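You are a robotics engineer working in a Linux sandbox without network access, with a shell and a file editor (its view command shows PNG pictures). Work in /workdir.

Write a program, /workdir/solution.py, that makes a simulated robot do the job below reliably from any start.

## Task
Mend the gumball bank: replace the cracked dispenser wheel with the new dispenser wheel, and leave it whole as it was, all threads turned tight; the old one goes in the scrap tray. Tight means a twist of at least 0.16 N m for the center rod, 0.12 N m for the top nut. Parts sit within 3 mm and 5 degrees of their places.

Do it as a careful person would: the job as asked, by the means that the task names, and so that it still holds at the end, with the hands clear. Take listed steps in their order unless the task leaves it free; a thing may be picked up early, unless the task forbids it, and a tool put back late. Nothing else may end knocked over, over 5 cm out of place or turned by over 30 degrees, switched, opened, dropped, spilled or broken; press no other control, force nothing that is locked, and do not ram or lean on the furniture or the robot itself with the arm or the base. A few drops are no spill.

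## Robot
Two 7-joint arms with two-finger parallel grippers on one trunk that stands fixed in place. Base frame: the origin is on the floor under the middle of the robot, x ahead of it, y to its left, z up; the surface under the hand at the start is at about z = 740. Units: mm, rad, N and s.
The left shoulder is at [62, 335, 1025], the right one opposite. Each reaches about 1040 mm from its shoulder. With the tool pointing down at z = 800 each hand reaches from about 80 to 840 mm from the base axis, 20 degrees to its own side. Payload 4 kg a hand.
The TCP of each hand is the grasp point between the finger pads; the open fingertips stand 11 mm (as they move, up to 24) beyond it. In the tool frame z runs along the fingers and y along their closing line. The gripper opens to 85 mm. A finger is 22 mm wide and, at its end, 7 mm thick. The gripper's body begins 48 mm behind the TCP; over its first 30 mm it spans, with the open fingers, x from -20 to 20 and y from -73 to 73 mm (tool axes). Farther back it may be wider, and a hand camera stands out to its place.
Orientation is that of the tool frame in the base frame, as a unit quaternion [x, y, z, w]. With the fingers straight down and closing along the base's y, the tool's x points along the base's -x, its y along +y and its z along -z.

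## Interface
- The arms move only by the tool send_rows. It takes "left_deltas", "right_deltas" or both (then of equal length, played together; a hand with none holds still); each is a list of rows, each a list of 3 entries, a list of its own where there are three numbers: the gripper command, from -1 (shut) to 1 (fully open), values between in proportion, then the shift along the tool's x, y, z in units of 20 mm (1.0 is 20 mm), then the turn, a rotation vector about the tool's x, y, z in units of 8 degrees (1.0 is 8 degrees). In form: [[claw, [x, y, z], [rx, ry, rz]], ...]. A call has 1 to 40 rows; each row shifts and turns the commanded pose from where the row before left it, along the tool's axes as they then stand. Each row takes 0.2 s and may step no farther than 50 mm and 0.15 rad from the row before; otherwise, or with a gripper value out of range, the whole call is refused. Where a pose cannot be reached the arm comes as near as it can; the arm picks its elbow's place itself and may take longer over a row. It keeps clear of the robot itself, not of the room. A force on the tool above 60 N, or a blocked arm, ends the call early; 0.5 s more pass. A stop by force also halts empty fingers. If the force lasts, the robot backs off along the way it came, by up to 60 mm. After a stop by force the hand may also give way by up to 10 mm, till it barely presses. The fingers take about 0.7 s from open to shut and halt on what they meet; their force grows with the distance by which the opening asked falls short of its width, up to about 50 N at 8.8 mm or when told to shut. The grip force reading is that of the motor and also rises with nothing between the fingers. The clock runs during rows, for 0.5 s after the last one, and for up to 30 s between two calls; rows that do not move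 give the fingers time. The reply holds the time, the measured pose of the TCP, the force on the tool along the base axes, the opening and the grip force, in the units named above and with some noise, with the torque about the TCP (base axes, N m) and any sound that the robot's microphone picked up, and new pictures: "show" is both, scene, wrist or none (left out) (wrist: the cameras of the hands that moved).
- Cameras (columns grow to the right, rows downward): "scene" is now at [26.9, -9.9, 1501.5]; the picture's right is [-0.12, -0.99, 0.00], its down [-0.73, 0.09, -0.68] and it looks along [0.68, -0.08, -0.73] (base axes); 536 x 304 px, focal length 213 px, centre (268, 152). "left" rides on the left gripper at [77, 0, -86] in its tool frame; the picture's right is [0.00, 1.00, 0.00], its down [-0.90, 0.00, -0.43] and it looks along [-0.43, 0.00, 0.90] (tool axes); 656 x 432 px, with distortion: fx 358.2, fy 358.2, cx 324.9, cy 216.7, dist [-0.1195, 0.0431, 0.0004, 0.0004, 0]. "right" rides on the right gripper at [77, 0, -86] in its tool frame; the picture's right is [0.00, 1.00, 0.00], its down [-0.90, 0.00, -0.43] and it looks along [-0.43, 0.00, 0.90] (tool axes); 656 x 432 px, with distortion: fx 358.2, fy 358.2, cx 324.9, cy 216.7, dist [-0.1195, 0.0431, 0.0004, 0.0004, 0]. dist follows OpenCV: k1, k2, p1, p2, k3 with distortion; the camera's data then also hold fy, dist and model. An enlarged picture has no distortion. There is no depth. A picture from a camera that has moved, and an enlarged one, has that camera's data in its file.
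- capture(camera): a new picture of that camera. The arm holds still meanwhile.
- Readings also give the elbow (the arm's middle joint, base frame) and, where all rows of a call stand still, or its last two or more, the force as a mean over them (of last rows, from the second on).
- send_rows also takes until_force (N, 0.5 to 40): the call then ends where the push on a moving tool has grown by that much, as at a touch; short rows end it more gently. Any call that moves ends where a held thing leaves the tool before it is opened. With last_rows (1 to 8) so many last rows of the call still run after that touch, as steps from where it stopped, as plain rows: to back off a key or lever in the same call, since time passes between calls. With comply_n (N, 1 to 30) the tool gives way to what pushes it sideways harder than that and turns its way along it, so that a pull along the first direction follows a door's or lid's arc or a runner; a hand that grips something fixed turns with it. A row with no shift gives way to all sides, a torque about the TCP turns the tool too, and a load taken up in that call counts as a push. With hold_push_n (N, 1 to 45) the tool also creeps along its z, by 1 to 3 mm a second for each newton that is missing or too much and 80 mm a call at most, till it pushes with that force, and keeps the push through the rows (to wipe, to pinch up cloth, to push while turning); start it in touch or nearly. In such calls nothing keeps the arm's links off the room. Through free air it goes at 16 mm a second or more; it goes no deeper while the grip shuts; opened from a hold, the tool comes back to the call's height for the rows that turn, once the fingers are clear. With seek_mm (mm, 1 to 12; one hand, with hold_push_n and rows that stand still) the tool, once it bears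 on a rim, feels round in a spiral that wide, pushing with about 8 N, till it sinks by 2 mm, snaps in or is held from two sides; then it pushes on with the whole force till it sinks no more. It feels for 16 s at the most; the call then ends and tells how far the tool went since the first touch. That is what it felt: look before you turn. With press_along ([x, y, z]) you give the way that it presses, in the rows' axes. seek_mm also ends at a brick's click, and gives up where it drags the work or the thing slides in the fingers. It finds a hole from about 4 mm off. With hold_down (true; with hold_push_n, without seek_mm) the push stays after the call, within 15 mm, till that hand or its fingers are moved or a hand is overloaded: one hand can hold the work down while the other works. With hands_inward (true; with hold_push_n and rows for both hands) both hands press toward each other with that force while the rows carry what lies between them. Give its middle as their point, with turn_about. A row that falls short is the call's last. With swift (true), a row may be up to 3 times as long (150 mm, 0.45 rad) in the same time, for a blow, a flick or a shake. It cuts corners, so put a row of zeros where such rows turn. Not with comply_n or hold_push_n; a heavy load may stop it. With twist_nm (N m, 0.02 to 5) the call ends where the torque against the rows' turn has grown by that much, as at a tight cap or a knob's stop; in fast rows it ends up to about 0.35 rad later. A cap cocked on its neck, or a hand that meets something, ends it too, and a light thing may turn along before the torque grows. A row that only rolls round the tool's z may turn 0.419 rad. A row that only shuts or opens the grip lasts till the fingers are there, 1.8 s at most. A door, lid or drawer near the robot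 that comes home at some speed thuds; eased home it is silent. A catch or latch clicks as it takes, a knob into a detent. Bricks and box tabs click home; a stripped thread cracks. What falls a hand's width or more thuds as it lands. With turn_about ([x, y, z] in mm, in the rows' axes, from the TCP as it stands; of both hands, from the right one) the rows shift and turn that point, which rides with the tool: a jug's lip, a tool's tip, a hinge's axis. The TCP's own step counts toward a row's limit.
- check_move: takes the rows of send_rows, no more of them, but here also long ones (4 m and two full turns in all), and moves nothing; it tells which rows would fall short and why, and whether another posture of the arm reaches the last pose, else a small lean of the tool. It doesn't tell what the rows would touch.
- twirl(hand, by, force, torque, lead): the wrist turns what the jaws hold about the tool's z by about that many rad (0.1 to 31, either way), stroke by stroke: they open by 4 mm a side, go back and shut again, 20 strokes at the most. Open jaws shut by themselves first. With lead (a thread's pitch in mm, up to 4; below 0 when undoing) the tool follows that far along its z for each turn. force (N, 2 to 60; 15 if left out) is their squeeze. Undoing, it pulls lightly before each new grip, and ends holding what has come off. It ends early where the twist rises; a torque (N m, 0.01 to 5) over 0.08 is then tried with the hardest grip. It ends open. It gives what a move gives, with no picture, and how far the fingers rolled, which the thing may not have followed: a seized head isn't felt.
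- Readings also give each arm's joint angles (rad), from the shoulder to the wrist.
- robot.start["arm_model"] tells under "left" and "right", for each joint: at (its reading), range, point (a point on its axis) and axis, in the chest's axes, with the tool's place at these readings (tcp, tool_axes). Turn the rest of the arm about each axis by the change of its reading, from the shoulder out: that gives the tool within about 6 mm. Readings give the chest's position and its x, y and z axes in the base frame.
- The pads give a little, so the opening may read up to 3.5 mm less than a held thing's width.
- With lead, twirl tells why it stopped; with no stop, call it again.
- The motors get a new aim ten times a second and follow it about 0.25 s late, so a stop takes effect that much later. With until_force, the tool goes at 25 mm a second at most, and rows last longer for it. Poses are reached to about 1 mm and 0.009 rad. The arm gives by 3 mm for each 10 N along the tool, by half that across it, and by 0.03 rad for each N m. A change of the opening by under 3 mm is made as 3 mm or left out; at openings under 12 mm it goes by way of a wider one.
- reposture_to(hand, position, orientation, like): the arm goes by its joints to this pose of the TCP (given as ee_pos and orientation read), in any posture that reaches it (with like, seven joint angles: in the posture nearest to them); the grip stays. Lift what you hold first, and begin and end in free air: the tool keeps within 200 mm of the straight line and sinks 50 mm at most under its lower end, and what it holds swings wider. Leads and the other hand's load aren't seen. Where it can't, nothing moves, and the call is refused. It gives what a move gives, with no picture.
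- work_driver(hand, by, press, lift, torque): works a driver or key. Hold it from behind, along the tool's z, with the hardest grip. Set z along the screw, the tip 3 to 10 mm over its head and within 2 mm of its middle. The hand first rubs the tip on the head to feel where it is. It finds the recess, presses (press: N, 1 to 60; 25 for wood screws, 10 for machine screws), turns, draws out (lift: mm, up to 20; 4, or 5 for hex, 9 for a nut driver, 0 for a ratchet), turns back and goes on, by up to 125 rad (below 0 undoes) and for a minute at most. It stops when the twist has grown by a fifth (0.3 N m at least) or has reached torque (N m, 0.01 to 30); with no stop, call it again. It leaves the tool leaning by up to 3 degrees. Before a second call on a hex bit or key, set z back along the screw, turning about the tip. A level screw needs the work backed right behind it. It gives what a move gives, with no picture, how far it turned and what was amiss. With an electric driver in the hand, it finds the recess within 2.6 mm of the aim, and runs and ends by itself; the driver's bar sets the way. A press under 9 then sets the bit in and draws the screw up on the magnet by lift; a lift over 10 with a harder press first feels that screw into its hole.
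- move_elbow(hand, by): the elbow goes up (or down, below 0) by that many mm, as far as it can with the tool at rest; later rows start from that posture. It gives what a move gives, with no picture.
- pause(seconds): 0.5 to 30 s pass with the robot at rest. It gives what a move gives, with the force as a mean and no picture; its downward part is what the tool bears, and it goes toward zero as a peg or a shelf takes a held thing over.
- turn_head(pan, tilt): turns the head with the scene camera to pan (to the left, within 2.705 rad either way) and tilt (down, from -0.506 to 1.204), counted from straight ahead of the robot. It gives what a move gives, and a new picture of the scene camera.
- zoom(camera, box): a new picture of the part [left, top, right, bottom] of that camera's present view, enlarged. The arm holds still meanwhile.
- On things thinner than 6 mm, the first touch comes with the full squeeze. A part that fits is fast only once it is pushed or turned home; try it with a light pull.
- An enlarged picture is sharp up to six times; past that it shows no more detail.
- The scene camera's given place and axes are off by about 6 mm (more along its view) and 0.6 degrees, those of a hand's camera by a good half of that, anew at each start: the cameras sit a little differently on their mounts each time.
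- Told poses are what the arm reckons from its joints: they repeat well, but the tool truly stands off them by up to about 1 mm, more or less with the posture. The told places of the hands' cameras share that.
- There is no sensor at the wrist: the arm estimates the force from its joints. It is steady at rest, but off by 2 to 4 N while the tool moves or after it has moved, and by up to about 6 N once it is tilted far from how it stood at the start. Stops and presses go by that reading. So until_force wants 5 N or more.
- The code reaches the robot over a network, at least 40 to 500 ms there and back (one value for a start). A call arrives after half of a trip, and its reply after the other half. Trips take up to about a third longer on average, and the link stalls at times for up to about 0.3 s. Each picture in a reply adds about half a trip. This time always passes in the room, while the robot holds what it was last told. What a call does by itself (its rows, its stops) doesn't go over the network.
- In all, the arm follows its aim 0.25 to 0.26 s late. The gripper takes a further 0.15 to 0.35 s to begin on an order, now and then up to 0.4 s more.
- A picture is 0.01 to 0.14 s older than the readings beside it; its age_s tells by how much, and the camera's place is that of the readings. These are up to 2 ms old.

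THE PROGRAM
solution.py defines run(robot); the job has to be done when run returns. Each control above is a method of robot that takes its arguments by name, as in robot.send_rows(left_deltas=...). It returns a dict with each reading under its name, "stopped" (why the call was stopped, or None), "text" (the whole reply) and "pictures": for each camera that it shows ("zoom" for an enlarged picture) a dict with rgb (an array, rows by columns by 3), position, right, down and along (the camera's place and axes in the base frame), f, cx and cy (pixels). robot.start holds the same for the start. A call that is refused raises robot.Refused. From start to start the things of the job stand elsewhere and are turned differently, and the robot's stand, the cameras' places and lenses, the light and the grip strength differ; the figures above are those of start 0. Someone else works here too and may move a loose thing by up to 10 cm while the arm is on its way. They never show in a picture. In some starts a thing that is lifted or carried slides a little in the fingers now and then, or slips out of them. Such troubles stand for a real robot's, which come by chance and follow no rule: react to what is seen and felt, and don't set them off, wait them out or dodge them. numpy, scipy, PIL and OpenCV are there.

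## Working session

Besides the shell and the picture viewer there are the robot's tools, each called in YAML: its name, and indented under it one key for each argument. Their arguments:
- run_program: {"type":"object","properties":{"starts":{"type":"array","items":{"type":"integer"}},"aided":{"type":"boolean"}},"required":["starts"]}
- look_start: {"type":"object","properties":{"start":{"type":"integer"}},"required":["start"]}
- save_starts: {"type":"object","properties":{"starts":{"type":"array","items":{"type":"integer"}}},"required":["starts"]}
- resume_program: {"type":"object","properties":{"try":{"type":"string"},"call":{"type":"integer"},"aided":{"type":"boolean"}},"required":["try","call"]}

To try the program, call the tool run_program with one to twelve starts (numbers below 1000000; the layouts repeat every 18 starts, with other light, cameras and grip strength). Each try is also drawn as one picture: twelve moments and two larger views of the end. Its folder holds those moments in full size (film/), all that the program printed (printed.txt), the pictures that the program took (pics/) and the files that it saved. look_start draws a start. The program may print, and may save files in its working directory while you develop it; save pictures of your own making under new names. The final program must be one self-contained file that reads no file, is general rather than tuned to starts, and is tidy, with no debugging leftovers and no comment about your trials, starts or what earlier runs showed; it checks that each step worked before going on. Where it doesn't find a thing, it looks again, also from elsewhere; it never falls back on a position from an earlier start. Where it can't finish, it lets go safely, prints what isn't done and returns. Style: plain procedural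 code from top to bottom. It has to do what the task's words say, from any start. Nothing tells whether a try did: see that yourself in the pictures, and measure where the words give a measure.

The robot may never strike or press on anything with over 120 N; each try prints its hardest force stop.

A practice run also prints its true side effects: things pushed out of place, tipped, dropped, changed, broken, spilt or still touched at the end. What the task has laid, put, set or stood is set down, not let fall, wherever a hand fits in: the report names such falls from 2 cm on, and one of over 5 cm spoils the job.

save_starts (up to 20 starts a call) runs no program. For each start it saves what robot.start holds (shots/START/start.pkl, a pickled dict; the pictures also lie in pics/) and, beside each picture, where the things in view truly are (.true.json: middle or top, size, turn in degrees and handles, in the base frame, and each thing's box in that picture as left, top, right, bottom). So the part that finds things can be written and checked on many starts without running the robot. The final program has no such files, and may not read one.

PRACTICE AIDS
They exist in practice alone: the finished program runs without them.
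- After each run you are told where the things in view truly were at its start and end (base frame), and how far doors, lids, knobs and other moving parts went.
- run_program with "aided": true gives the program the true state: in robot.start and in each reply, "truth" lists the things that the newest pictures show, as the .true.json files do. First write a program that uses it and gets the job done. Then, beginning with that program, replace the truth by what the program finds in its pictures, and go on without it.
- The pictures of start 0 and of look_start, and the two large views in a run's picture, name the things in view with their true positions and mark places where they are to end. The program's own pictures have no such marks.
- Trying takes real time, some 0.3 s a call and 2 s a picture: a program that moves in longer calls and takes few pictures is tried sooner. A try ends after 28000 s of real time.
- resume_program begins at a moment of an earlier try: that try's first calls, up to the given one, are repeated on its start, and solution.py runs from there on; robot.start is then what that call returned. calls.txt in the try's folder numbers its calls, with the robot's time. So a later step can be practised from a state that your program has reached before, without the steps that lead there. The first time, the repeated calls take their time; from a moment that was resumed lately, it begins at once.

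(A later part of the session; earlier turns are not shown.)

run_program:
  starts: [6,11,12,13,14,15,16,17,18,19,20,21]
  aided: true

```text
start 6: the program ran to its end; ended at 1010 s after 424 calls; force stops 0; side effects: none; picture: runs/017_start6/film.png
truly, at the start (base frame, mm): new dispenser wheel middle [600.0, -291.0, 750.0], turned 11.0 degrees; baffle cone middle [625.0, 0.0, 849.0], turned -90.0 degrees; stirrer star middle [625.0, 0.0, 863.0], turned -90.0 degrees; clear globe middle [625.0, 0.0, 884.0], turned -90.0 degrees; neck collar middle [625.0, 0.0, 937.0], turned -90.0 degrees; domed lid middle [625.0, 0.0, 949.0], turned -90.0 degrees; center rod middle [625.0, 0.0, 918.0], turned -90.0 degrees; top nut middle [625.0, 0.0, 967.0], turned -90.0 degrees; cracked dispenser wheel middle [625.0, 0.0, 832.0], turned -90.0 degrees; scrap top [575.0, 250.0, 744.0], turned -114.0 degrees; gumball bank stand middle [624.0, 0.0, 810.0], turned -90.0 degrees
truly, at the end (base frame, mm): new dispenser wheel middle [625.0, 0.0, 832.0], turned 30.0 degrees; baffle cone middle [625.0, 0.0, 849.0], turned -90.0 degrees; clear globe middle [625.0, -1.0, 884.0], turned -90.0 degrees; neck collar middle [624.0, 0.0, 937.0], turned -60.0 degrees; domed lid middle [625.0, 0.0, 949.0], turned -90.0 degrees; center rod middle [625.0, 0.0, 919.0], turned 96.0 degrees; top nut middle [625.0, 0.0, 967.0], turned 27.0 degrees; cracked dispenser wheel middle [576.0, 252.0, 754.0], turned -61.0 degrees; scrap top [575.0, 250.0, 744.0], turned -114.0 degrees
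The bank is mended.

start 11: the program ran to its end; ended at 610 s after 275 calls; force stops 0; side effects: none; picture: runs/017_start11/film.png
truly, at the start (base frame, mm): new dispenser wheel middle [575.0, -306.0, 750.0], turned 138.0 degrees; baffle cone middle [625.0, -150.0, 849.0], turned -90.0 degrees; stirrer star middle [625.0, -150.0, 863.0], turned -90.0 degrees; clear globe middle [625.0, -150.0, 884.0], turned -90.0 degrees; neck collar middle [625.0, -150.0, 937.0], turned -90.0 degrees; domed lid middle [625.0, -150.0, 949.0], turned -90.0 degrees; center rod middle [625.0, -150.0, 918.0], turned -90.0 degrees; top nut middle [625.0, -150.0, 967.0], turned -90.0 degrees; cracked dispenser wheel middle [625.0, -150.0, 832.0], turned -90.0 degrees; scrap top [575.0, 116.0, 744.0], turned -89.0 degrees; scrap tray middle [575.0, 116.0, 755.0], turned -89.0 degrees; gumball bank stand middle [624.0, -150.0, 810.0], turned -90.0 degrees
truly, at the end (base frame, mm): new dispenser wheel middle [579.0, -293.0, 750.0], turned 159.0 degrees; baffle cone middle [560.0, -490.0, 747.0], turned -90.0 degrees; stirrer star middle [440.0, -430.0, 746.0], turned -47.0 degrees; clear globe middle [461.0, -40.0, 791.0], turned -90.0 degrees; neck collar middle [531.0, -390.0, 748.0], turned -90.0 degrees; domed lid middle [430.0, -201.0, 750.0], turned -90.0 degrees; center rod middle [350.0, -330.0, 789.0], turned -99.0 degrees; top nut middle [480.0, -290.0, 748.0], turned 61.0 degrees; cracked dispenser wheel middle [575.0, 112.0, 754.0], turned -61.0 degrees; scrap top [575.0, 116.0, 744.0], turned -89.0 degrees; gumball bank stand middle [624.0, -150.0, 810.0], turned -90.0 degrees; scrap tray middle [575.0, 116.0, 755.0], turned -89.0 degrees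; gumball bank leaflet middle [921.0, -556.0, 873.0], turned -104.0 degrees
Trouble: the right arm cannot reach [ 625. -152.  928.].
Trouble: the right arm cannot reach [ 470. -522.  790.].
Trouble: the right arm cannot reach [ 470. -522.  790.].
Trouble: the right arm cannot reach [ 470. -522.  790.].
Trouble: the right arm cannot reach [ 470. -522.  790.].
Trouble: the right arm cannot reach [ 470. -522.  790.].
Trouble: the right arm cannot reach [ 470. -522.  790.].
Trouble: the right arm cannot reach [ 470. -522.  790.].
Trouble: the right arm cannot reach [ 470. -522.  790.].
Trouble: the right arm cannot reach [ 470. -522.  790.].
Trouble: the right arm cannot reach [ 470. -522.  790.].
Trouble: the right arm cannot reach [ 470. -522.  790.].
Trouble: the right arm cannot reach [ 470. -522.  790.].
Trouble: the right arm cannot reach [ 470. -522.  790.].
Trouble: the right arm cannot reach [ 285. -443. 1120.].
Not done: the new wheel is not in the bank; the baffle cone is not in the bank; the stirrer star is not in the bank; the center rod is not in the bank; the clear globe is not in the bank; the neck collar is not in the bank; the domed lid is not in the bank; the top nut is not in the bank.

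start 12: the program ran to its end; ended at 1054 s after 427 calls; force stops 0; side effects: none; picture: runs/017_start12/film.png
truly, at the start (base frame, mm): new dispenser wheel middle [490.0, -190.0, 750.0], turned 87.0 degrees; baffle cone middle [575.0, -50.0, 849.0], turned -90.0 degrees; stirrer star middle [575.0, -50.0, 863.0], turned -90.0 degrees; clear globe middle [575.0, -50.0, 884.0], turned -90.0 degrees; neck collar middle [575.0, -50.0, 937.0], turned -90.0 degrees; domed lid middle [575.0, -50.0, 949.0], turned -90.0 degrees; center rod middle [575.0, -50.0, 918.0], turned -90.0 degrees; top nut middle [575.0, -50.0, 967.0], turned -90.0 degrees; cracked dispenser wheel middle [575.0, -50.0, 832.0], turned -90.0 degrees; scrap top [565.0, 189.0, 744.0], turned -102.0 degrees; scrap tray middle [565.0, 189.0, 755.0], turned -102.0 degrees; gumball bank stand middle [574.0, -50.0, 810.0], turned -90.0 degrees
truly, at the end (base frame, mm): new dispenser wheel middle [575.0, -50.0, 832.0], turned -90.0 degrees; baffle cone middle [575.0, -51.0, 849.0], turned -90.0 degrees; clear globe middle [575.0, -50.0, 884.0], turned -86.0 degrees; neck collar middle [575.0, -50.0, 937.0], turned -180.0 degrees; domed lid middle [575.0, -49.0, 949.0], turned -90.0 degrees; center rod middle [575.0, -50.0, 919.0], turned 95.0 degrees; top nut middle [575.0, -50.0, 967.0], turned 20.0 degrees; cracked dispenser wheel middle [566.0, 186.0, 754.0], turned -150.0 degrees; scrap top [565.0, 189.0, 744.0], turned -102.0 degrees
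The bank is mended.

start 13: the program ran to its end; ended at 1264 s after 474 calls; force stops 0; side effects: none; picture: runs/017_start13/film.png
truly, at the start (base frame, mm): new dispenser wheel middle [674.0, -294.0, 750.0], turned -7.0 degrees; baffle cone middle [575.0, -50.0, 849.0], turned -90.0 degrees; stirrer star middle [575.0, -50.0, 863.0], turned -90.0 degrees; clear globe middle [575.0, -50.0, 884.0], turned -90.0 degrees; neck collar middle [575.0, -50.0, 937.0], turned -90.0 degrees; domed lid middle [575.0, -50.0, 949.0], turned -90.0 degrees; center rod middle [575.0, -50.0, 918.0], turned -90.0 degrees; top nut middle [575.0, -50.0, 967.0], turned -90.0 degrees; cracked dispenser wheel middle [575.0, -50.0, 832.0], turned -90.0 degrees; scrap top [704.0, 318.0, 744.0], turned -114.0 degrees; gumball bank stand middle [574.0, -50.0, 810.0], turned -90.0 degrees
truly, at the end (base frame, mm): new dispenser wheel middle [575.0, -50.0, 832.0], turned 30.0 degrees; baffle cone middle [575.0, -50.0, 849.0], turned -90.0 degrees; clear globe middle [575.0, -50.0, 884.0], turned -90.0 degrees; neck collar middle [575.0, -49.0, 937.0], turned 147.0 degrees; domed lid middle [575.0, -50.0, 949.0], turned -90.0 degrees; top nut middle [575.0, -50.0, 967.0], turned 28.0 degrees; cracked dispenser wheel middle [705.0, 318.0, 754.0], turned -61.0 degrees; scrap top [704.0, 318.0, 744.0], turned -114.0 degrees
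Trouble: the bank could not be measured.
The bank is mended.

start 14: the program ran to its end; ended at 1000 s after 500 calls; force stops 0; side effects: none; picture: runs/017_start14/film.png
truly, at the start (base frame, mm): new dispenser wheel middle [428.0, -93.0, 750.0], turned 87.0 degrees; baffle cone middle [625.0, 0.0, 849.0], turned -90.0 degrees; stirrer star middle [625.0, 0.0, 863.0], turned -90.0 degrees; clear globe middle [625.0, 0.0, 884.0], turned -90.0 degrees; neck collar middle [625.0, 0.0, 937.0], turned -90.0 degrees; domed lid middle [625.0, 0.0, 949.0], turned -90.0 degrees; center rod middle [625.0, 0.0, 918.0], turned -90.0 degrees; top nut middle [625.0, 0.0, 967.0], turned -90.0 degrees; cracked dispenser wheel middle [625.0, 0.0, 832.0], turned -90.0 degrees; scrap top [546.0, 240.0, 744.0], turned -72.0 degrees; scrap tray middle [546.0, 240.0, 755.0], turned -72.0 degrees
truly, at the end (base frame, mm): new dispenser wheel middle [630.0, 3.0, 832.0], turned 26.0 degrees; baffle cone middle [630.0, 3.0, 849.0], turned -81.0 degrees; clear globe middle [631.0, 3.0, 884.0], turned -95.0 degrees; domed lid middle [630.0, 3.0, 949.0], turned -93.0 degrees; center rod middle [630.0, 3.0, 918.0], turned 93.0 degrees; top nut middle [530.0, 6.0, 753.0], turned 52.0 degrees; cracked dispenser wheel middle [546.0, 239.0, 754.0], turned 180.0 degrees; scrap top [546.0, 240.0, 744.0], turned -72.0 degrees
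Trouble: the new wheel slipped out of the fingers.
Trouble: the domed lid slipped out of the fingers.
Trouble: the domed lid slipped out of the fingers.
Trouble: the top nut slipped out of the fingers.
Trouble: the right hand met something on its way down.
Trouble: the fingers met something on their way down.
Trouble: the fingers met something on their way down.
Trouble: the fingers met something on their way down.
Trouble: the fingers met something on their way down.
Trouble: the fingers met something on their way down.
Trouble: the fingers met something on their way down.
Trouble: the fingers met something on their way down.
Trouble: the fingers met something on their way down.
Trouble: the fingers met something on their way down.
Not done: the top nut is not in the bank.

start 15: the program ran to its end; ended at 1029 s after 428 calls; force stops 0; side effects: none; picture: runs/017_start15/film.png
truly, at the start (base frame, mm): new dispenser wheel middle [532.0, -303.0, 750.0], turned 113.0 degrees; baffle cone middle [575.0, -100.0, 849.0], turned -90.0 degrees; stirrer star middle [575.0, -100.0, 863.0], turned -90.0 degrees; clear globe middle [575.0, -100.0, 884.0], turned -90.0 degrees; neck collar middle [575.0, -100.0, 937.0], turned -90.0 degrees; domed lid middle [575.0, -100.0, 949.0], turned -90.0 degrees; center rod middle [575.0, -100.0, 918.0], turned -90.0 degrees; top nut middle [575.0, -100.0, 967.0], turned -90.0 degrees; cracked dispenser wheel middle [575.0, -100.0, 832.0], turned -90.0 degrees; scrap top [551.0, 178.0, 744.0], turned -111.0 degrees; gumball bank stand middle [574.0, -100.0, 810.0], turned -90.0 degrees
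truly, at the end (base frame, mm): new dispenser wheel middle [576.0, -100.0, 832.0], turned 150.0 degrees; baffle cone middle [575.0, -101.0, 849.0], turned -91.0 degrees; clear globe middle [575.0, -101.0, 884.0], turned -90.0 degrees; neck collar middle [576.0, -101.0, 937.0], turned -120.0 degrees; domed lid middle [576.0, -101.0, 949.0], turned -90.0 degrees; center rod middle [575.0, -100.0, 919.0], turned -4.0 degrees; top nut middle [575.0, -100.0, 967.0], turned 39.0 degrees; cracked dispenser wheel middle [551.0, 179.0, 754.0], turned -55.0 degrees; scrap top [551.0, 178.0, 744.0], turned -111.0 degrees
The bank is mended.

start 16: the program ran to its end; ended at 1099 s after 423 calls; force stops 0; side effects: none; picture: runs/017_start16/film.png
truly, at the start (base frame, mm): new dispenser wheel middle [646.0, -223.0, 750.0], turned 34.0 degrees; baffle cone middle [575.0, -50.0, 849.0], turned -90.0 degrees; stirrer star middle [575.0, -50.0, 863.0], turned -90.0 degrees; clear globe middle [575.0, -50.0, 884.0], turned -90.0 degrees; neck collar middle [575.0, -50.0, 937.0], turned -90.0 degrees; domed lid middle [575.0, -50.0, 949.0], turned -90.0 degrees; center rod middle [575.0, -50.0, 918.0], turned -90.0 degrees; top nut middle [575.0, -50.0, 967.0], turned -90.0 degrees; cracked dispenser wheel middle [575.0, -50.0, 832.0], turned -90.0 degrees; scrap top [598.0, 222.0, 744.0], turned -124.0 degrees; gumball bank stand middle [574.0, -50.0, 810.0], turned -90.0 degrees; scrap tray middle [598.0, 222.0, 755.0], turned -124.0 degrees
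truly, at the end (base frame, mm): new dispenser wheel middle [576.0, -50.0, 832.0], turned 30.0 degrees; baffle cone middle [576.0, -50.0, 849.0], turned -90.0 degrees; clear globe middle [576.0, -50.0, 884.0], turned -90.0 degrees; neck collar middle [576.0, -49.0, 937.0], turned -99.0 degrees; domed lid middle [576.0, -50.0, 949.0], turned -90.0 degrees; top nut middle [575.0, -50.0, 967.0], turned 28.0 degrees; cracked dispenser wheel middle [598.0, 223.0, 754.0], turned -90.0 degrees; scrap top [598.0, 221.0, 744.0], turned -124.0 degrees
The bank is mended.

start 17: the program ran to its end; ended at 1040 s after 422 calls; force stops 0; side effects: none; picture: runs/017_start17/film.png
truly, at the start (base frame, mm): new dispenser wheel middle [577.0, -185.0, 750.0], turned -14.0 degrees; baffle cone middle [625.0, 0.0, 849.0], turned -90.0 degrees; stirrer star middle [625.0, 0.0, 863.0], turned -90.0 degrees; clear globe middle [625.0, 0.0, 884.0], turned -90.0 degrees; neck collar middle [625.0, 0.0, 937.0], turned -90.0 degrees; domed lid middle [625.0, 0.0, 949.0], turned -90.0 degrees; center rod middle [625.0, 0.0, 918.0], turned -90.0 degrees; top nut middle [625.0, 0.0, 967.0], turned -90.0 degrees; cracked dispenser wheel middle [625.0, 0.0, 832.0], turned -90.0 degrees; scrap top [727.0, 231.0, 744.0], turned -115.0 degrees
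truly, at the end (base frame, mm): new dispenser wheel middle [625.0, 0.0, 832.0], turned 30.0 degrees; baffle cone middle [625.0, -1.0, 849.0], turned -90.0 degrees; clear globe middle [625.0, 0.0, 884.0], turned -90.0 degrees; neck collar middle [626.0, 0.0, 937.0], turned -120.0 degrees; domed lid middle [625.0, -1.0, 949.0], turned -90.0 degrees; top nut middle [625.0, 0.0, 967.0], turned 66.0 degrees; cracked dispenser wheel middle [728.0, 232.0, 754.0], turned -61.0 degrees; scrap top [727.0, 231.0, 744.0], turned -115.0 degrees
The bank is mended.

start 18: the program ran to its end; ended at 1157 s after 426 calls; force stops 0; side effects: none; picture: runs/017_start18/film.png
truly, at the start (base frame, mm): new dispenser wheel middle [608.0, -255.0, 750.0], turned -27.0 degrees; baffle cone middle [625.0, -100.0, 849.0], turned -90.0 degrees; stirrer star middle [625.0, -100.0, 863.0], turned -90.0 degrees; clear globe middle [625.0, -100.0, 884.0], turned -90.0 degrees; neck collar middle [625.0, -100.0, 937.0], turned -90.0 degrees; domed lid middle [625.0, -100.0, 949.0], turned -90.0 degrees; center rod middle [625.0, -100.0, 918.0], turned -90.0 degrees; top nut middle [625.0, -100.0, 967.0], turned -90.0 degrees; cracked dispenser wheel middle [625.0, -100.0, 832.0], turned -90.0 degrees; scrap top [745.0, 245.0, 744.0], turned -84.0 degrees; gumball bank stand middle [624.0, -100.0, 810.0], turned -90.0 degrees
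truly, at the end (base frame, mm): new dispenser wheel middle [625.0, -99.0, 832.0], turned 150.0 degrees; baffle cone middle [626.0, -100.0, 849.0], turned -90.0 degrees; clear globe middle [625.0, -101.0, 884.0], turned -90.0 degrees; neck collar middle [625.0, -100.0, 937.0], turned -90.0 degrees; domed lid middle [625.0, -100.0, 949.0], turned -90.0 degrees; top nut middle [625.0, -100.0, 967.0], turned 18.0 degrees; cracked dispenser wheel middle [747.0, 247.0, 754.0], turned -151.0 degrees; scrap top [745.0, 245.0, 744.0], turned -84.0 degrees
The bank is mended.

start 19: the program ran to its end; ended at 940 s after 507 calls; force stops 0; side effects: none; picture: runs/017_start19/film.png
truly, at the start (base frame, mm): new dispenser wheel middle [586.0, -240.0, 750.0], turned -37.0 degrees; baffle cone middle [575.0, 0.0, 849.0], turned -90.0 degrees; stirrer star middle [575.0, 0.0, 863.0], turned -90.0 degrees; clear globe middle [575.0, 0.0, 884.0], turned -90.0 degrees; neck collar middle [575.0, 0.0, 937.0], turned -90.0 degrees; domed lid middle [575.0, 0.0, 949.0], turned -90.0 degrees; center rod middle [575.0, 0.0, 918.0], turned -90.0 degrees; top nut middle [575.0, 0.0, 967.0], turned -90.0 degrees; cracked dispenser wheel middle [575.0, 0.0, 832.0], turned -90.0 degrees; scrap top [539.0, 226.0, 744.0], turned -119.0 degrees; scrap tray middle [539.0, 226.0, 755.0], turned -119.0 degrees; gumball bank stand middle [574.0, 0.0, 810.0], turned -90.0 degrees
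truly, at the end (base frame, mm): new dispenser wheel middle [586.0, -240.0, 750.0], turned -37.0 degrees; baffle cone middle [410.0, -290.0, 747.0], turned -90.0 degrees; stirrer star middle [299.0, -40.0, 746.0], turned -15.0 degrees; clear globe middle [399.0, 88.0, 791.0], turned -90.0 degrees; neck collar middle [489.0, -240.0, 748.0], turned -150.0 degrees; domed lid middle [390.0, -71.0, 750.0], turned -90.0 degrees; center rod middle [318.0, -191.0, 789.0], turned -97.0 degrees; top nut middle [450.0, -151.0, 748.0], turned 33.0 degrees; cracked dispenser wheel middle [419.0, -221.0, 750.0], turned -90.0 degrees; scrap top [539.0, 226.0, 744.0], turned -119.0 degrees
Trouble: the cracked wheel could not be set down in the tray.
Trouble: no free place was found for the cracked wheel.
Trouble: no free place was found for the cracked wheel.
Trouble: no free place was found for the cracked wheel.
Trouble: no free place was found for the cracked wheel.
Trouble: no free place was found for the cracked wheel.
Trouble: no free place was found for the cracked wheel.
Trouble: no free place was found for the cracked wheel.
Trouble: no free place was found for the cracked wheel.
Trouble: no free place was found for the cracked wheel.
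Trouble: no free place was found for the cracked wheel.
Trouble: no free place was found for the cracked wheel.
Trouble: no free place was found for the cracked wheel.
Trouble: no free place was found for the cracked wheel.
Not done: the cracked wheel is not in the scrap tray; the new wheel is not in the bank; the baffle cone is not in the bank; the stirrer star is not in the bank; the center rod is not in the bank; the clear globe is not in the bank; the neck collar is not in the bank; the domed lid is not in the bank; the top nut is not in the bank.

start 20: the program ran to its end; ended at 1161 s after 438 calls; force stops 0; side effects: none; picture: runs/017_start20/film.png
truly, at the start (base frame, mm): new dispenser wheel middle [658.0, -210.0, 750.0], turned 171.0 degrees; baffle cone middle [625.0, 0.0, 849.0], turned -90.0 degrees; stirrer star middle [625.0, 0.0, 863.0], turned -90.0 degrees; clear globe middle [625.0, 0.0, 884.0], turned -90.0 degrees; neck collar middle [625.0, 0.0, 937.0], turned -90.0 degrees; domed lid middle [625.0, 0.0, 949.0], turned -90.0 degrees; center rod middle [625.0, 0.0, 918.0], turned -90.0 degrees; top nut middle [625.0, 0.0, 967.0], turned -90.0 degrees; cracked dispenser wheel middle [625.0, 0.0, 832.0], turned -90.0 degrees; scrap top [800.0, 286.0, 744.0], turned -101.0 degrees; gumball bank stand middle [624.0, 0.0, 810.0], turned -90.0 degrees
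truly, at the end (base frame, mm): new dispenser wheel middle [626.0, 0.0, 832.0], turned 150.0 degrees; baffle cone middle [626.0, -1.0, 849.0], turned -120.0 degrees; clear globe middle [625.0, 0.0, 884.0], turned -90.0 degrees; neck collar middle [626.0, 1.0, 937.0], turned -60.0 degrees; domed lid middle [626.0, 0.0, 949.0], turned -90.0 degrees; center rod middle [625.0, 0.0, 919.0], turned 99.0 degrees; top nut middle [625.0, 0.0, 967.0], turned 19.0 degrees; cracked dispenser wheel middle [800.0, 283.0, 754.0], turned -85.0 degrees; scrap top [800.0, 286.0, 744.0], turned -101.0 degrees
Trouble: the cracked wheel slipped out of the fingers.
The bank is mended.

start 21: the program ran to its end; ended at 1019 s after 430 calls; force stops 0; side effects: none; picture: runs/017_start21/film.png
truly, at the start (base frame, mm): new dispenser wheel middle [480.0, -462.0, 750.0], turned -133.0 degrees; baffle cone middle [575.0, -150.0, 849.0], turned -90.0 degrees; stirrer star middle [575.0, -150.0, 863.0], turned -90.0 degrees; clear globe middle [575.0, -150.0, 884.0], turned -90.0 degrees; neck collar middle [575.0, -150.0, 937.0], turned -90.0 degrees; domed lid middle [575.0, -150.0, 949.0], turned -90.0 degrees; center rod middle [575.0, -150.0, 918.0], turned -90.0 degrees; top nut middle [575.0, -150.0, 967.0], turned -90.0 degrees; cracked dispenser wheel middle [575.0, -150.0, 832.0], turned -90.0 degrees; scrap top [614.0, 245.0, 744.0], turned -125.0 degrees; gumball bank stand middle [574.0, -150.0, 810.0], turned -90.0 degrees
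truly, at the end (base frame, mm): new dispenser wheel middle [575.0, -150.0, 832.0], turned -90.0 degrees; baffle cone middle [575.0, -151.0, 849.0], turned -151.0 degrees; clear globe middle [576.0, -150.0, 884.0], turned -90.0 degrees; neck collar middle [575.0, -150.0, 937.0], turned -60.0 degrees; domed lid middle [576.0, -151.0, 949.0], turned -90.0 degrees; top nut middle [575.0, -150.0, 967.0], turned 26.0 degrees; cracked dispenser wheel middle [607.0, 249.0, 754.0], turned -30.0 degrees; scrap top [614.0, 245.0, 744.0], turned -125.0 degrees
The bank is mended.
```

```bash
cd /workdir; grep -n -m1 "cannot reach" runs/017_start11/log.txt; n=$(grep -n -m1 "cannot reach" runs/017_start11/log.txt | cut -d: -f1); sed -n "$((n-16)),$((n+14))p" runs/017_start11/log.txt | cut -c1-250; tail -30 runs/017_start11/calls.txt | cut -c1-200 | head -8; echo; n=$(grep -n -m1 "could not be set" runs/017_start19/log.txt | cut -d: -f1); sed -n "$((n-52)),$((n+6))p" runs/017_start19/log.txt | cut -c1-200
```

```text
194: 257  586.9     ! put_on Trouble the right arm cannot reach [ 625. -152.  928.]
 242  560.1   feel True <575.1,112.3,777.6 y90.2 t-0.6,0.5v> foot 744.6 [-0.3, -3.3, -1.6]
 245  562.8   refine wheel <575.7,112.4,744.5 y-31.0 t0.0,-0.1> q=0.91 from <575.7,112.8,744.6 y-30.3 t0.0,0.0> pic 52
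 245  562.8   fit old True T[575.0, 112.0, 754.0] y-61.0 t0 z744.0
 245  562.8   > find_tray left
 247  565.6     tray_in . [575.0, 112.5] -> ([575.0, 120.0] 7.00)
 248  565.6   refine wheel <575.4,113.0,744.4 y-31.0 t0.0,-0.0> q=0.92 from <575.7,113.4,744.5 y-31.0 t0.0,0.0> pic 54
 248  565.6   fit old True T[575.0, 112.0, 754.0] y-61.0 t0 z744.0
 249  572.2 > fit_in right new
 249  572.2   > pick_up right new
 249  572.2     choose_grip right new <574.3,-305.1,740.0 y45.0 t0.0,0.0> -> <574.3,-305.1,773.5 y30.0 t-0.0,-0.0v>
 251  576.8     refine wheel <575.2,-306.1,740.5 y47.5 t-0.1,-0.0> q=0.90 from <575.3,-306.1,740.0 y48.0 t0.0,0.0> pic 55
 251  576.8     fit new True T[575.0, -306.0, 750.0] y138.0 t0 z740.0
 253  580.5     feel False <575.9,-304.5,774.7 y32.5 t-0.1,-0.1v>  [0.0, 1.5, 0.7]
 254  582.6     close_on right new <575.2,-306.1,740.4 y47.5 t0.0,0.0> -> None
 255  583.9   > put_on right
 256  583.9     load new True <1.5,-0.3,34.0 y15.1 t0.0,0.3> T[575.0, -306.0, 764.0] y138.0 t0 z754.0 q [0.88, 0.87, 0.87] pic 56
 257  586.9     ! put_on Trouble the right arm cannot reach [ 625. -152.  928.]
 257  586.9   ! fit_in Trouble the right arm cannot reach [ 625. -152.  928.]
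 257  586.9 > recover right
 257  586.9   > park right
 258  587.8     ! park Trouble the right arm cannot reach [ 470. -522.  790.]
 258  587.8   ! recover Trouble the right arm cannot reach [ 470. -522.  790.]
 258  587.8 > recover right
 258  587.8   > park right
 259  588.8     ! park Trouble the right arm cannot reach [ 470. -522.  790.]
 259  588.8   ! recover Trouble the right arm cannot reach [ 470. -522.  790.]
 259  588.8 > recover right
 259  588.8   > park right
 260  589.8     ! park Trouble the right arm cannot reach [ 470. -522.  790.]
 260  589.8   ! recover Trouble the right arm cannot reach [ 470. -522.  790.]
 260  589.8 > recover right
246 565.6 s send_rows
247 565.8 s capture
248 566.2 s zoom
249 572.2 s send_rows
250 576.8 s send_rows
251 577.1 s zoom
252 578.5 s send_rows
253 580.5 s send_rows

 214  450.5     fit old True T[339.0, 240.0, 750.0] y-90.0 t0 z740.0
 214  450.5 > scrap_old_wheel right
 215  459.0   > calibrate left ((wheel 0)) <339.9,240.2,740.2 y-60.3 t0.0,-0.0>
 217  462.1     refine wheel <342.6,238.7,744.0 y-60.3 t0.0,-0.1> q=0.87 from <342.9,240.2,740.2 y-60.3 t0.0,-0.0> pic 42
 217  462.1     refine wheel <342.6,238.7,744.0 y-60.3 t0.0,-0.1> q=0.87 from <342.6,238.7,744.0 y-60.3 t0.0,-0.0> pic 42
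 219  463.9     refine wheel <342.6,238.4,744.0 y0.0 t-0.1,-0.1> q=0.86 from <342.6,237.2,746.2 y0.0 t0.0,0.0> pic 43
 219  463.9     refine wheel <342.6,238.4,744.0 y0.0 t-0.1,-0.1> q=0.86 from <342.6,238.4,744.0 y0.0 t0.0,0.0> pic 43
 221  466.9     refine wheel <352.6,237.1,745.0 y0.0 t0.0,0.1> q=0.08 from <353.1,237.2,746.2 y0.0 t0.0,0.0> pic 44
 221  466.9     refine wheel <352.7,237.4,744.4 y0.0 t0.0,0.1> q=0.11 from <352.6,237.1,745.0 y0.0 t0.0,0.0> pic 44
 221  466.9   > search_table left old
 223  470.6     strays . old [339.9, 240.18] -> ([380.15, 292.33, 740.2])
 224  470.6     recognise old [380.15, 292.33, 740.2] -> <378.6,291.7,744.7 y-60.0 t-0.1,-0.2> tilt 0 T[375.0, 293.0, 750.0] y-90.0 t0 z740.0 pic 46
 224  470.6     > look_down_on left old <378.6,291.7,744.7 y-60.0 t-0.1,-0.2>
 226  479.8       recognise old [378.57, 291.62, 754.66] -> <378.9,291.6,743.9 y-179.9 t0.0,-0.1> tilt 0 T[375.0, 293.0, 750.0] y-90.0 t0 z740.0 pic 47
 226  479.8     < look_down_on <378.9,291.6,743.9 y-179.9 t0.0,-0.1>
 226  479.8   > calibrate left ((wheel 0)) <378.9,291.6,743.9 y-179.9 t0.0,-0.0>
 228  485.2     refine wheel <378.4,291.8,744.2 y-179.9 t0.0,-0.1> q=0.87 from <378.9,293.1,743.9 y-179.9 t0.0,-0.0> pic 48
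 228  485.2     refine wheel <378.4,291.8,744.2 y-179.9 t0.0,-0.1> q=0.87 from <378.4,291.8,744.2 y-179.9 t0.0,-0.0> pic 48
 230  487.0     refine wheel <378.5,291.5,744.1 y0.0 t-0.1,-0.1> q=0.80 from <378.4,291.8,743.9 y0.0 t0.0,0.0> pic 49
 230  487.0     refine wheel <378.5,291.5,744.1 y0.0 t-0.1,-0.1> q=0.80 from <378.5,291.5,744.1 y0.0 t0.0,0.0> pic 49
 232  490.0     refine wheel <375.8,290.5,744.4 y0.0 t-0.2,-0.0> q=0.94 from <375.4,290.3,743.9 y0.0 t0.0,0.0> pic 50
 232  490.0     refine wheel <375.9,290.5,744.4 y0.0 t-0.2,-0.1> q=0.94 from <375.8,290.5,744.4 y0.0 t0.0,0.0> pic 50
 234  492.9     refine wheel <378.5,291.7,744.3 y0.0 t-0.0,-0.1> q=0.90 from <378.4,291.8,743.9 y0.0 t0.0,0.0> pic 51
 234  492.9     refine wheel <378.5,291.7,744.3 y0.0 t-0.0,-0.1> q=0.90 from <378.5,291.7,744.3 y0.0 t0.0,0.0> pic 51
 236  496.5     refine wheel <377.6,295.2,744.0 y0.0 t0.1,0.1> q=0.88 from <376.9,294.8,743.9 y0.0 t0.0,0.0> pic 52
 236  496.5     refine wheel <377.6,295.2,744.0 y0.0 t0.1,0.1> q=0.88 from <377.6,295.2,744.0 y0.0 t0.0,0.0> pic 52
 238  499.8     refine wheel <374.2,294.3,744.2 y0.0 t-0.2,0.2> q=0.94 from <373.9,294.8,743.9 y0.0 t0.0,0.0> pic 53
 238  499.8     refine wheel <374.2,294.3,744.2 y0.0 t-0.2,0.2> q=0.94 from <374.2,294.3,744.2 y0.0 t0.0,0.0> pic 53
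 240  501.4     refine wheel <374.2,294.3,744.4 y0.0 t-0.1,0.1> q=0.88 from <373.9,293.3,743.9 y0.0 t0.0,0.0> pic 54
 240  501.4     refine wheel <374.2,294.3,744.4 y0.0 t-0.1,0.1> q=0.88 from <374.2,294.3,744.4 y0.0 t0.0,0.0> pic 54
 240  501.4   < calibrate [376.37, 293.02]
 240  501.4   > pick_up left old
 241  502.9     choose_grip left old <378.9,291.6,743.9 y-179.9 t0.0,-0.0> -> <378.9,291.6,777.4 y90.0 t-0.0,-0.0v>
 243  508.5     refine wheel <376.4,293.2,743.7 y-179.7 t-0.0,0.0> q=0.92 from <376.9,293.6,743.9 y-179.9 t0.0,0.0> pic 55
 243  508.5     fit old True T[375.0, 293.0, 750.0] y-90.0 t0 z740.0
 245  511.5     feel False <375.6,293.4,776.1 y90.3 t0.2,0.1v>  [-1.4, -0.1, 2.3]
 246  513.4     close_on left old <376.4,293.2,743.7 y-179.7 t0.0,-0.0> -> None
 247  514.6   > find_tray left
 249  517.3     tray_in . [540.26, 228.43] -> ([540.81, 229.54] 8.12)
 251  519.4   load old True <-0.2,-0.0,33.7 y90.1 t-0.2,-0.0> T[539.0, 229.0, 789.0] y-90.0 t0 z778.0 q [0.91, 0.91, 0.91] pic 57
 253  524.0   feel True <541.5,228.5,781.6 y89.7 t0.1,0.1v> foot 747.9 [-1.5, 0.7, 3.1]
 254  525.3   feel True <541.6,228.8,781.6 y89.7 t0.1,0.1v> foot 747.9 [-1.5, 0.5, 3.4]
 254  525.3   > find_tray left
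 256  527.6     tray_in . [540.81, 229.54] -> ([540.92, 229.12] 7.50)
 258  529.7   load old True <0.3,0.1,33.9 y90.0 t-0.2,0.2> T[540.0, 228.0, 791.0] y-90.0 t0 z780.0 q [0.92, 0.92, 0.92] pic 59
 260  534.6   feel True <541.5,229.0,781.6 y90.1 t-0.0,0.3v> foot 747.7 [0.1, 0.6, 2.8]
 261  535.8   feel True <541.5,229.0,781.6 y90.1 t-0.0,0.3v> foot 747.7 [-0.6, 0.8, 2.7]
 261  535.8   > find_tray left
 263  538.0     tray_in . [540.92, 229.12] -> ([540.5, 228.89] 7.24)
 265  540.0   load old True <-0.1,0.3,33.8 y90.0 t-0.4,0.0> T[539.0, 229.0, 791.0] y-90.0 t0 z781.0 q [0.9, 0.9, 0.9] pic 61
 267  544.9   feel True <540.4,229.3,781.6 y90.2 t-0.2,0.3v> foot 747.8 [0.0, 0.2, 3.4]
 268  546.2   feel True <540.4,229.3,781.6 y90.2 t-0.2,0.3v> foot 747.8 [-0.2, 0.2, 2.9]
 268  546.2   ! scrap_old_wheel Trouble the cracked wheel could not be set down in the tray
 268  546.2 > recover left
 268  546.2   > park left
 270  549.5     load old True <-0.1,0.2,33.8 y90.0 t-0.4,0.1> T[339.0, 240.0, 763.0] y-120.0 t0 z753.0 q [0.92, 0.92, 0.92] pic 62
 272  552.8     feel True <340.8,239.9,777.4 y59.8 t0.2,0.4v> foot 743.6 [-0.2, 1.5, 1.2]
 273  553.9     feel True <340.8,239.9,777.4 y59.8 t0.2,0.4v> foot 743.6 [0.1, 1.4, 0.8]
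 276  556.6     load old True <0.2,0.2,33.9 y90.0 t-0.4,0.2> T[289.0, 179.0, 762.0] y-120.0 t0 z752.0 q [0.87, 0.87, 0.87] pic 63
```

```bash
cd /workdir; grep -n "slipped" runs/017_start14/log.txt | grep -v "CALL" | cut -c1-120 | awk 'NR%1==0' | head -12; n=$(grep -n -m1 "slipped" runs/017_start14/log.txt | cut -d: -f1); sed -n "$n,\$p" runs/017_start14/log.txt | grep -E "CALL send|recognise|choose_grip|turn_up|laying|feel True|search_|find_lost|Trouble|close_on|load" | grep -v "! fit_in\|! put_on\|! pick_up" | cut -c1-230 | sed -n 1,75p
```

```text
193: 252  529.8     ! put_on Trouble the new wheel slipped out of the fingers
194: 252  529.8   ! fit_in Trouble the new wheel slipped out of the fingers
311: 384  845.3     ! pick_up Trouble the domed lid slipped out of the fingers
312: 384  845.3   ! fit_in Trouble the domed lid slipped out of the fingers
331: 398  862.4     ! put_on Trouble the domed lid slipped out of the fingers
332: 398  862.4   ! fit_in Trouble the domed lid slipped out of the fingers
366: 428  904.3     ! put_on Trouble the top nut slipped out of the fingers
367: 428  904.3   ! fit_in Trouble the top nut slipped out of the fingers
 253  531.2   > find_lost right
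 253  531.2     > search_table right new
 256  533.6       recognise new [448.46, -83.01, 740.6] -> <448.6,-83.6,741.3 y-10.3 t0.2,-0.1> tilt 0 T[450.0, -84.0, 750.0] y80.0 t0 z740.0 pic 58
 258  542.6         recognise new [448.61, -83.63, 751.31] -> <450.1,-83.7,740.7 y-10.4 t0.1,0.1> tilt 0 T[450.0, -84.0, 750.0] y80.0 t0 z740.0 pic 59
 258  542.6     choose_grip right new <450.1,-83.7,740.6 y-10.4 t0.0,-0.0> -> <450.1,-83.7,774.1 y-90.0 t-0.0,-0.0v>
 263  552.0     close_on right new <450.2,-83.7,740.6 y-10.4 t0.0,-0.0> -> None
 265  553.2     load new True <-1.2,0.1,34.1 y79.6 t-0.4,0.1> T[450.0, -84.0, 764.0] y80.0 t0 z754.0 q [0.88, 0.88, 0.88] pic 61
 267  557.1     load new True <-1.4,0.4,33.8 y79.6 t-0.3,0.3> T[625.0, 0.0, 904.0] y30.0 t0 z894.0 q [0.9, 0.9, 0.9] pic 62
 269  563.8     feel True <625.7,1.6,857.0 y-139.3 t-0.2,0.3v> foot 823.2 [1.4, -3.6, 2.5]
 273  567.0     choose_grip right cone <490.6,-409.5,740.6 y0.5 t0.0,0.0> -> <490.6,-409.5,770.9 y-90.0 t-0.0,-0.0v>
 278  577.2     close_on right cone <490.7,-409.6,740.6 y0.5 t0.0,0.0> -> None
 280  578.4     load cone True <-0.6,0.5,29.2 y90.3 t0.1,0.1> T[489.0, -409.0, 761.0] y-78.0 t0 z754.0 q [0.9, 0.9, 0.9] pic 66
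 282  584.0     load cone True <-1.0,-0.1,29.3 y90.3 t0.1,0.2> T[624.0, 0.0, 900.0] y-78.0 t0 z892.0 q [0.95, 0.95, 0.95] pic 67
 284  588.8     feel True <624.6,0.9,872.1 y-90.3 t-0.4,0.1v> foot 842.8 [1.2, -3.3, 3.9]
 289  593.4     choose_grip right star <560.1,-340.3,740.6 y45.6 t0.0,0.0> -> <560.1,-340.3,769.8 y-89.4 t-0.0,-0.0v>
 294  602.2     close_on right star <560.3,-340.5,740.6 y45.4 t0.0,0.0> -> None
 296  603.4     load star True <0.5,0.3,29.9 y136.0 t-0.2,-0.3> T[560.0, -340.0, 760.0] y-45.0 t0 z754.0 q [0.84, 0.84, 0.83] pic 71
 298  608.5     load star True <0.3,-0.1,29.9 y136.4 t-0.4,-0.4> T[626.0, -1.0, 900.0] y-1.0 t1 z894.0 q [0.8, 0.73, 0.79] pic 72
 300  613.6     feel True <626.0,-1.2,887.5 y-46.6 t0.8,-0.2v> foot 857.6 [0.4, -3.1, 4.1]
 305  618.8     choose_grip right rod <389.9,129.8,740.6 y-172.0 t0.0,-0.0> -> <389.9,129.8,802.6 y-90.0 t-0.0,-0.0v>
 310  629.3     close_on right rod <390.0,129.6,740.6 y-172.0 t0.0,-0.0> -> None
 312  630.5     load rod True <0.7,-0.2,62.0 y-82.0 t0.4,0.3> T[390.0, 130.0, 803.0] y3.0 t0 z754.0 q [0.87, 0.87, 0.87] pic 76
 314  634.6     load rod True <1.1,-0.8,61.8 y-82.0 t0.3,0.4> T[625.0, -1.0, 943.0] y96.0 t0 z894.0 q [0.87, 0.87, 0.87] pic 77
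 316  637.6     feel True <625.7,-0.0,937.9 y3.0 t-0.3,-0.2v> foot 876.1 [-0.1, -4.0, 2.6]
 317  637.6       CALL send_rows {'hold_push_n': 5} [625.5, 0.9, 937.6] [-0.1, -1.5, 4.9] [0.15, -0.38, 0.03] 25.9 right joints allow a turn about the tool's z of: [0.524, -5.934]
 321  655.8   close_on right rod <624.8,-0.6,875.3 y0.0 t0.0,0.0> -> None
 324  667.4   close_on right rod <624.8,-0.6,874.5 y0.0 t0.0,0.0> -> None
 327  678.9   close_on right rod <624.8,-0.6,873.8 y0.0 t0.0,0.0> -> None
 330  691.3   close_on right rod <624.8,-0.6,873.1 y0.0 t0.0,0.0> -> None
 333  702.9   close_on right rod <624.8,-0.6,872.4 y0.0 t0.0,0.0> -> None
 336  711.9   close_on right rod <624.8,-0.6,871.7 y0.0 t0.0,0.0> -> None
 342  778.2     feel True <624.8,-0.8,991.6 y-90.2 t-0.0,-0.2v>  [-1.2, -4.2, 2.5]
 346  782.4     choose_grip right globe <389.4,-269.6,740.6 y0.0 t0.0,0.0> -> <389.4,-269.6,852.1 y-90.0 t-0.0,-0.0v>
 351  791.8     close_on right globe <389.3,-269.6,740.6 y0.0 t0.0,0.0> -> None
 353  793.0     load globe True <-1.0,-0.4,111.0 y89.8 t-0.3,0.3> T[388.0, -270.0, 805.0] y-90.0 t0 z754.0 q [0.95, 0.82, 0.76] pic 80
 355  798.0     load globe True <-1.3,0.5,110.5 y89.8 t-0.4,-0.2> T[622.0, -4.0, 1030.0] y-90.0 t5 z973.0 q [0.94, 0.94, 0.75] pic 81
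 357  808.6     feel True <624.8,0.2,945.8 y-90.1 t0.1,-0.2v> foot 835.3 [-0.1, -3.4, 3.1]
 362  813.5     choose_grip right collar <429.2,0.2,740.6 y0.3 t0.0,0.0> -> <429.2,0.2,766.6 y-90.0 t-0.0,-0.0v>
 367  821.1     close_on right collar <429.8,0.4,740.6 y0.3 t0.0,0.0> -> None
 369  822.2     load collar True <-0.4,0.0,25.8 y90.0 t-0.4,0.3> T[429.0, 1.0, 762.0] y-90.0 t0 z754.0 q [0.96, 0.96, 0.96] pic 85
 371  826.2     load collar True <-0.6,0.2,26.1 y90.0 t-0.5,0.3> T[625.0, -1.0, 988.0] y-90.0 t0 z980.0 q [0.95, 0.95, 0.95] pic 86
 373  831.3     feel True <625.1,-0.4,955.8 y-90.0 t-0.2,-0.4v> foot 929.7 [0.6, -2.9, 2.1]
 378  835.8     choose_grip right lid <559.9,-240.0,740.6 y0.2 t0.0,0.0> -> <559.9,-240.0,768.4 y-90.0 t-0.0,-0.0v>
 383  844.0     close_on right lid <560.0,-240.1,740.6 y0.2 t0.0,0.0> -> None
 384  844.0     CALL send_rows {} [560.0, -240.1, 782.1] [-0.5, -2.0, -2.2] [0.17, -0.04, 0.01] 44.4 right joints allow a turn about the tool's z of: [5.236, -2.443]|stopped in row 3 (right hand): the held thing left the tool; the
 385  846.6   > find_lost right
 385  846.6     > search_table right lid
 388  849.0       recognise lid [565.25, -242.77, 740.6] -> <562.9,-238.6,740.2 y0.0 t-0.0,0.4> tilt 0 T[564.0, -238.0, 750.0] y-89.0 t0 z740.0 pic 91
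 390  853.0         recognise lid [562.88, -238.58, 750.22] -> <564.1,-238.6,740.8 y0.0 t0.2,-0.1> tilt 0 T[564.0, -238.0, 750.0] y-89.0 t0 z740.0 pic 92
 390  853.0     choose_grip right lid <564.1,-238.6,740.6 y0.0 t0.0,0.0> -> <564.1,-238.6,768.4 y-90.0 t-0.0,-0.0v>
 395  859.5     close_on right lid <564.2,-238.7,740.6 y0.0 t0.0,0.0> -> None
 397  860.7     load lid True <0.2,0.5,27.6 y90.0 t0.1,-0.7> T[565.0, -238.0, 764.0] y-89.0 t1 z754.0 q [0.99, 0.99, 0.56] pic 94
 398  860.7     CALL send_rows {} [572.9, -206.2, 860.4] [-0.7, -3.6, 0.3] [0.4, -0.26, -0.14] 44.4 right joints allow a turn about the tool's z of: [5.061, -2.443]|stopped in row 4 (right hand): the held thing left the tool; the 
 399  863.8   > find_lost right
 399  863.8     > search_table right lid
 402  865.8       recognise lid [571.51, -241.16, 740.6] -> <570.5,-238.0,740.6 y-0.0 t0.0,-0.1> tilt 0 T[571.0, -238.0, 750.0] y-88.0 t0 z740.0 pic 96
 404  869.9         recognise lid [570.48, -237.99, 750.57] -> <571.9,-238.1,740.9 y-0.0 t0.2,-0.1> tilt 0 T[571.0, -238.0, 750.0] y-88.0 t0 z740.0 pic 97
 404  869.9     choose_grip right lid <571.9,-238.1,740.6 y-0.0 t0.0,-0.0> -> <571.9,-238.1,768.4 y-90.0 t-0.0,-0.0v>
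 409  876.6     close_on right lid <571.9,-238.3,740.6 y-0.0 t0.0,-0.0> -> None
 411  877.9     load lid True <0.4,0.1,28.3 y90.0 t0.1,-0.6> T[572.0, -238.0, 764.0] y-88.0 t1 z753.0 q [0.98, 0.98, 0.98] pic 99
 413  882.2     load lid True <0.0,0.4,27.9 y90.0 t0.0,-0.5> T[625.0, 1.0, 991.0] y-88.0 t1 z980.0 q [0.98, 0.98, 0.98] pic 100
 415  887.2     feel True <624.6,-0.7,968.2 y-89.9 t0.5,0.2v> foot 940.3 [-0.5, -1.9, 0.7]
 420  892.4     choose_grip right nut <509.7,-159.4,740.6 y-142.3 t0.0,-0.0> -> <509.7,-159.4,767.4 y-60.0 t-0.0,-0.0v>
 425  900.4     close_on right nut <509.7,-159.6,740.6 y-142.3 t0.0,-0.0> -> None
 427  901.5     load nut True <0.1,-0.0,27.3 y-82.2 t-1.3,0.2> T[509.0, -159.0, 762.0] y34.0 t0 z754.0 q [0.92, 0.92, 0.52] pic 104
 428  901.5     CALL send_rows {} [581.9, -60.6, 997.8] [-0.8, -4.1, 0.4] [0.42, -0.21, -0.01] 17.1 right joints allow a turn about the tool's z of: [5.585, -1.222]|heard: thud|stopped in row 10 (right hand): the held thing left t
 429  905.6   > find_lost right
 436  916.2     > search_table right nut
 439  921.9       recognise nut [520.77, 0.0, 740.6] -> <535.7,0.5,752.4 y139.9 t-43.8,36.6> tilt 85 T[530.0, 6.0, 753.0] y52.0 t85 z735.0 pic 109
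 442  932.2         recognise nut [529.17, 5.9, 753.24] -> <537.3,-0.2,750.5 y139.4 t-43.4,36.9> tilt 84 T[530.0, 6.0, 753.0] y52.0 t85 z735.0 pic 110
 442  932.2     choose_grip right nut <537.3,-0.2,750.5 y139.4 t-43.4,36.9> -> <531.6,4.7,770.2 y-40.4 t-0.0,-0.0v>
 444  941.4     feel True <532.2,5.1,839.6 y-40.3 t-0.3,-0.2v>  [-2.2, -3.6, 1.3]
 445  943.3     choose_grip right nut <537.3,-0.2,750.5 y139.4 t-43.4,36.9> -> <531.6,4.7,770.2 y-40.4 t-0.0,-0.0v>
 449  947.6     feel True <531.8,8.2,808.3 y-40.9 t-1.5,-0.8v>  [-4.8, -5.4, 2.2]
 450  948.6     choose_grip right nut <537.0,0.1,751.6 y139.9 t-43.8,36.5> -> <531.3,4.9,771.3 y-39.8 t-0.0,-0.0v>
```

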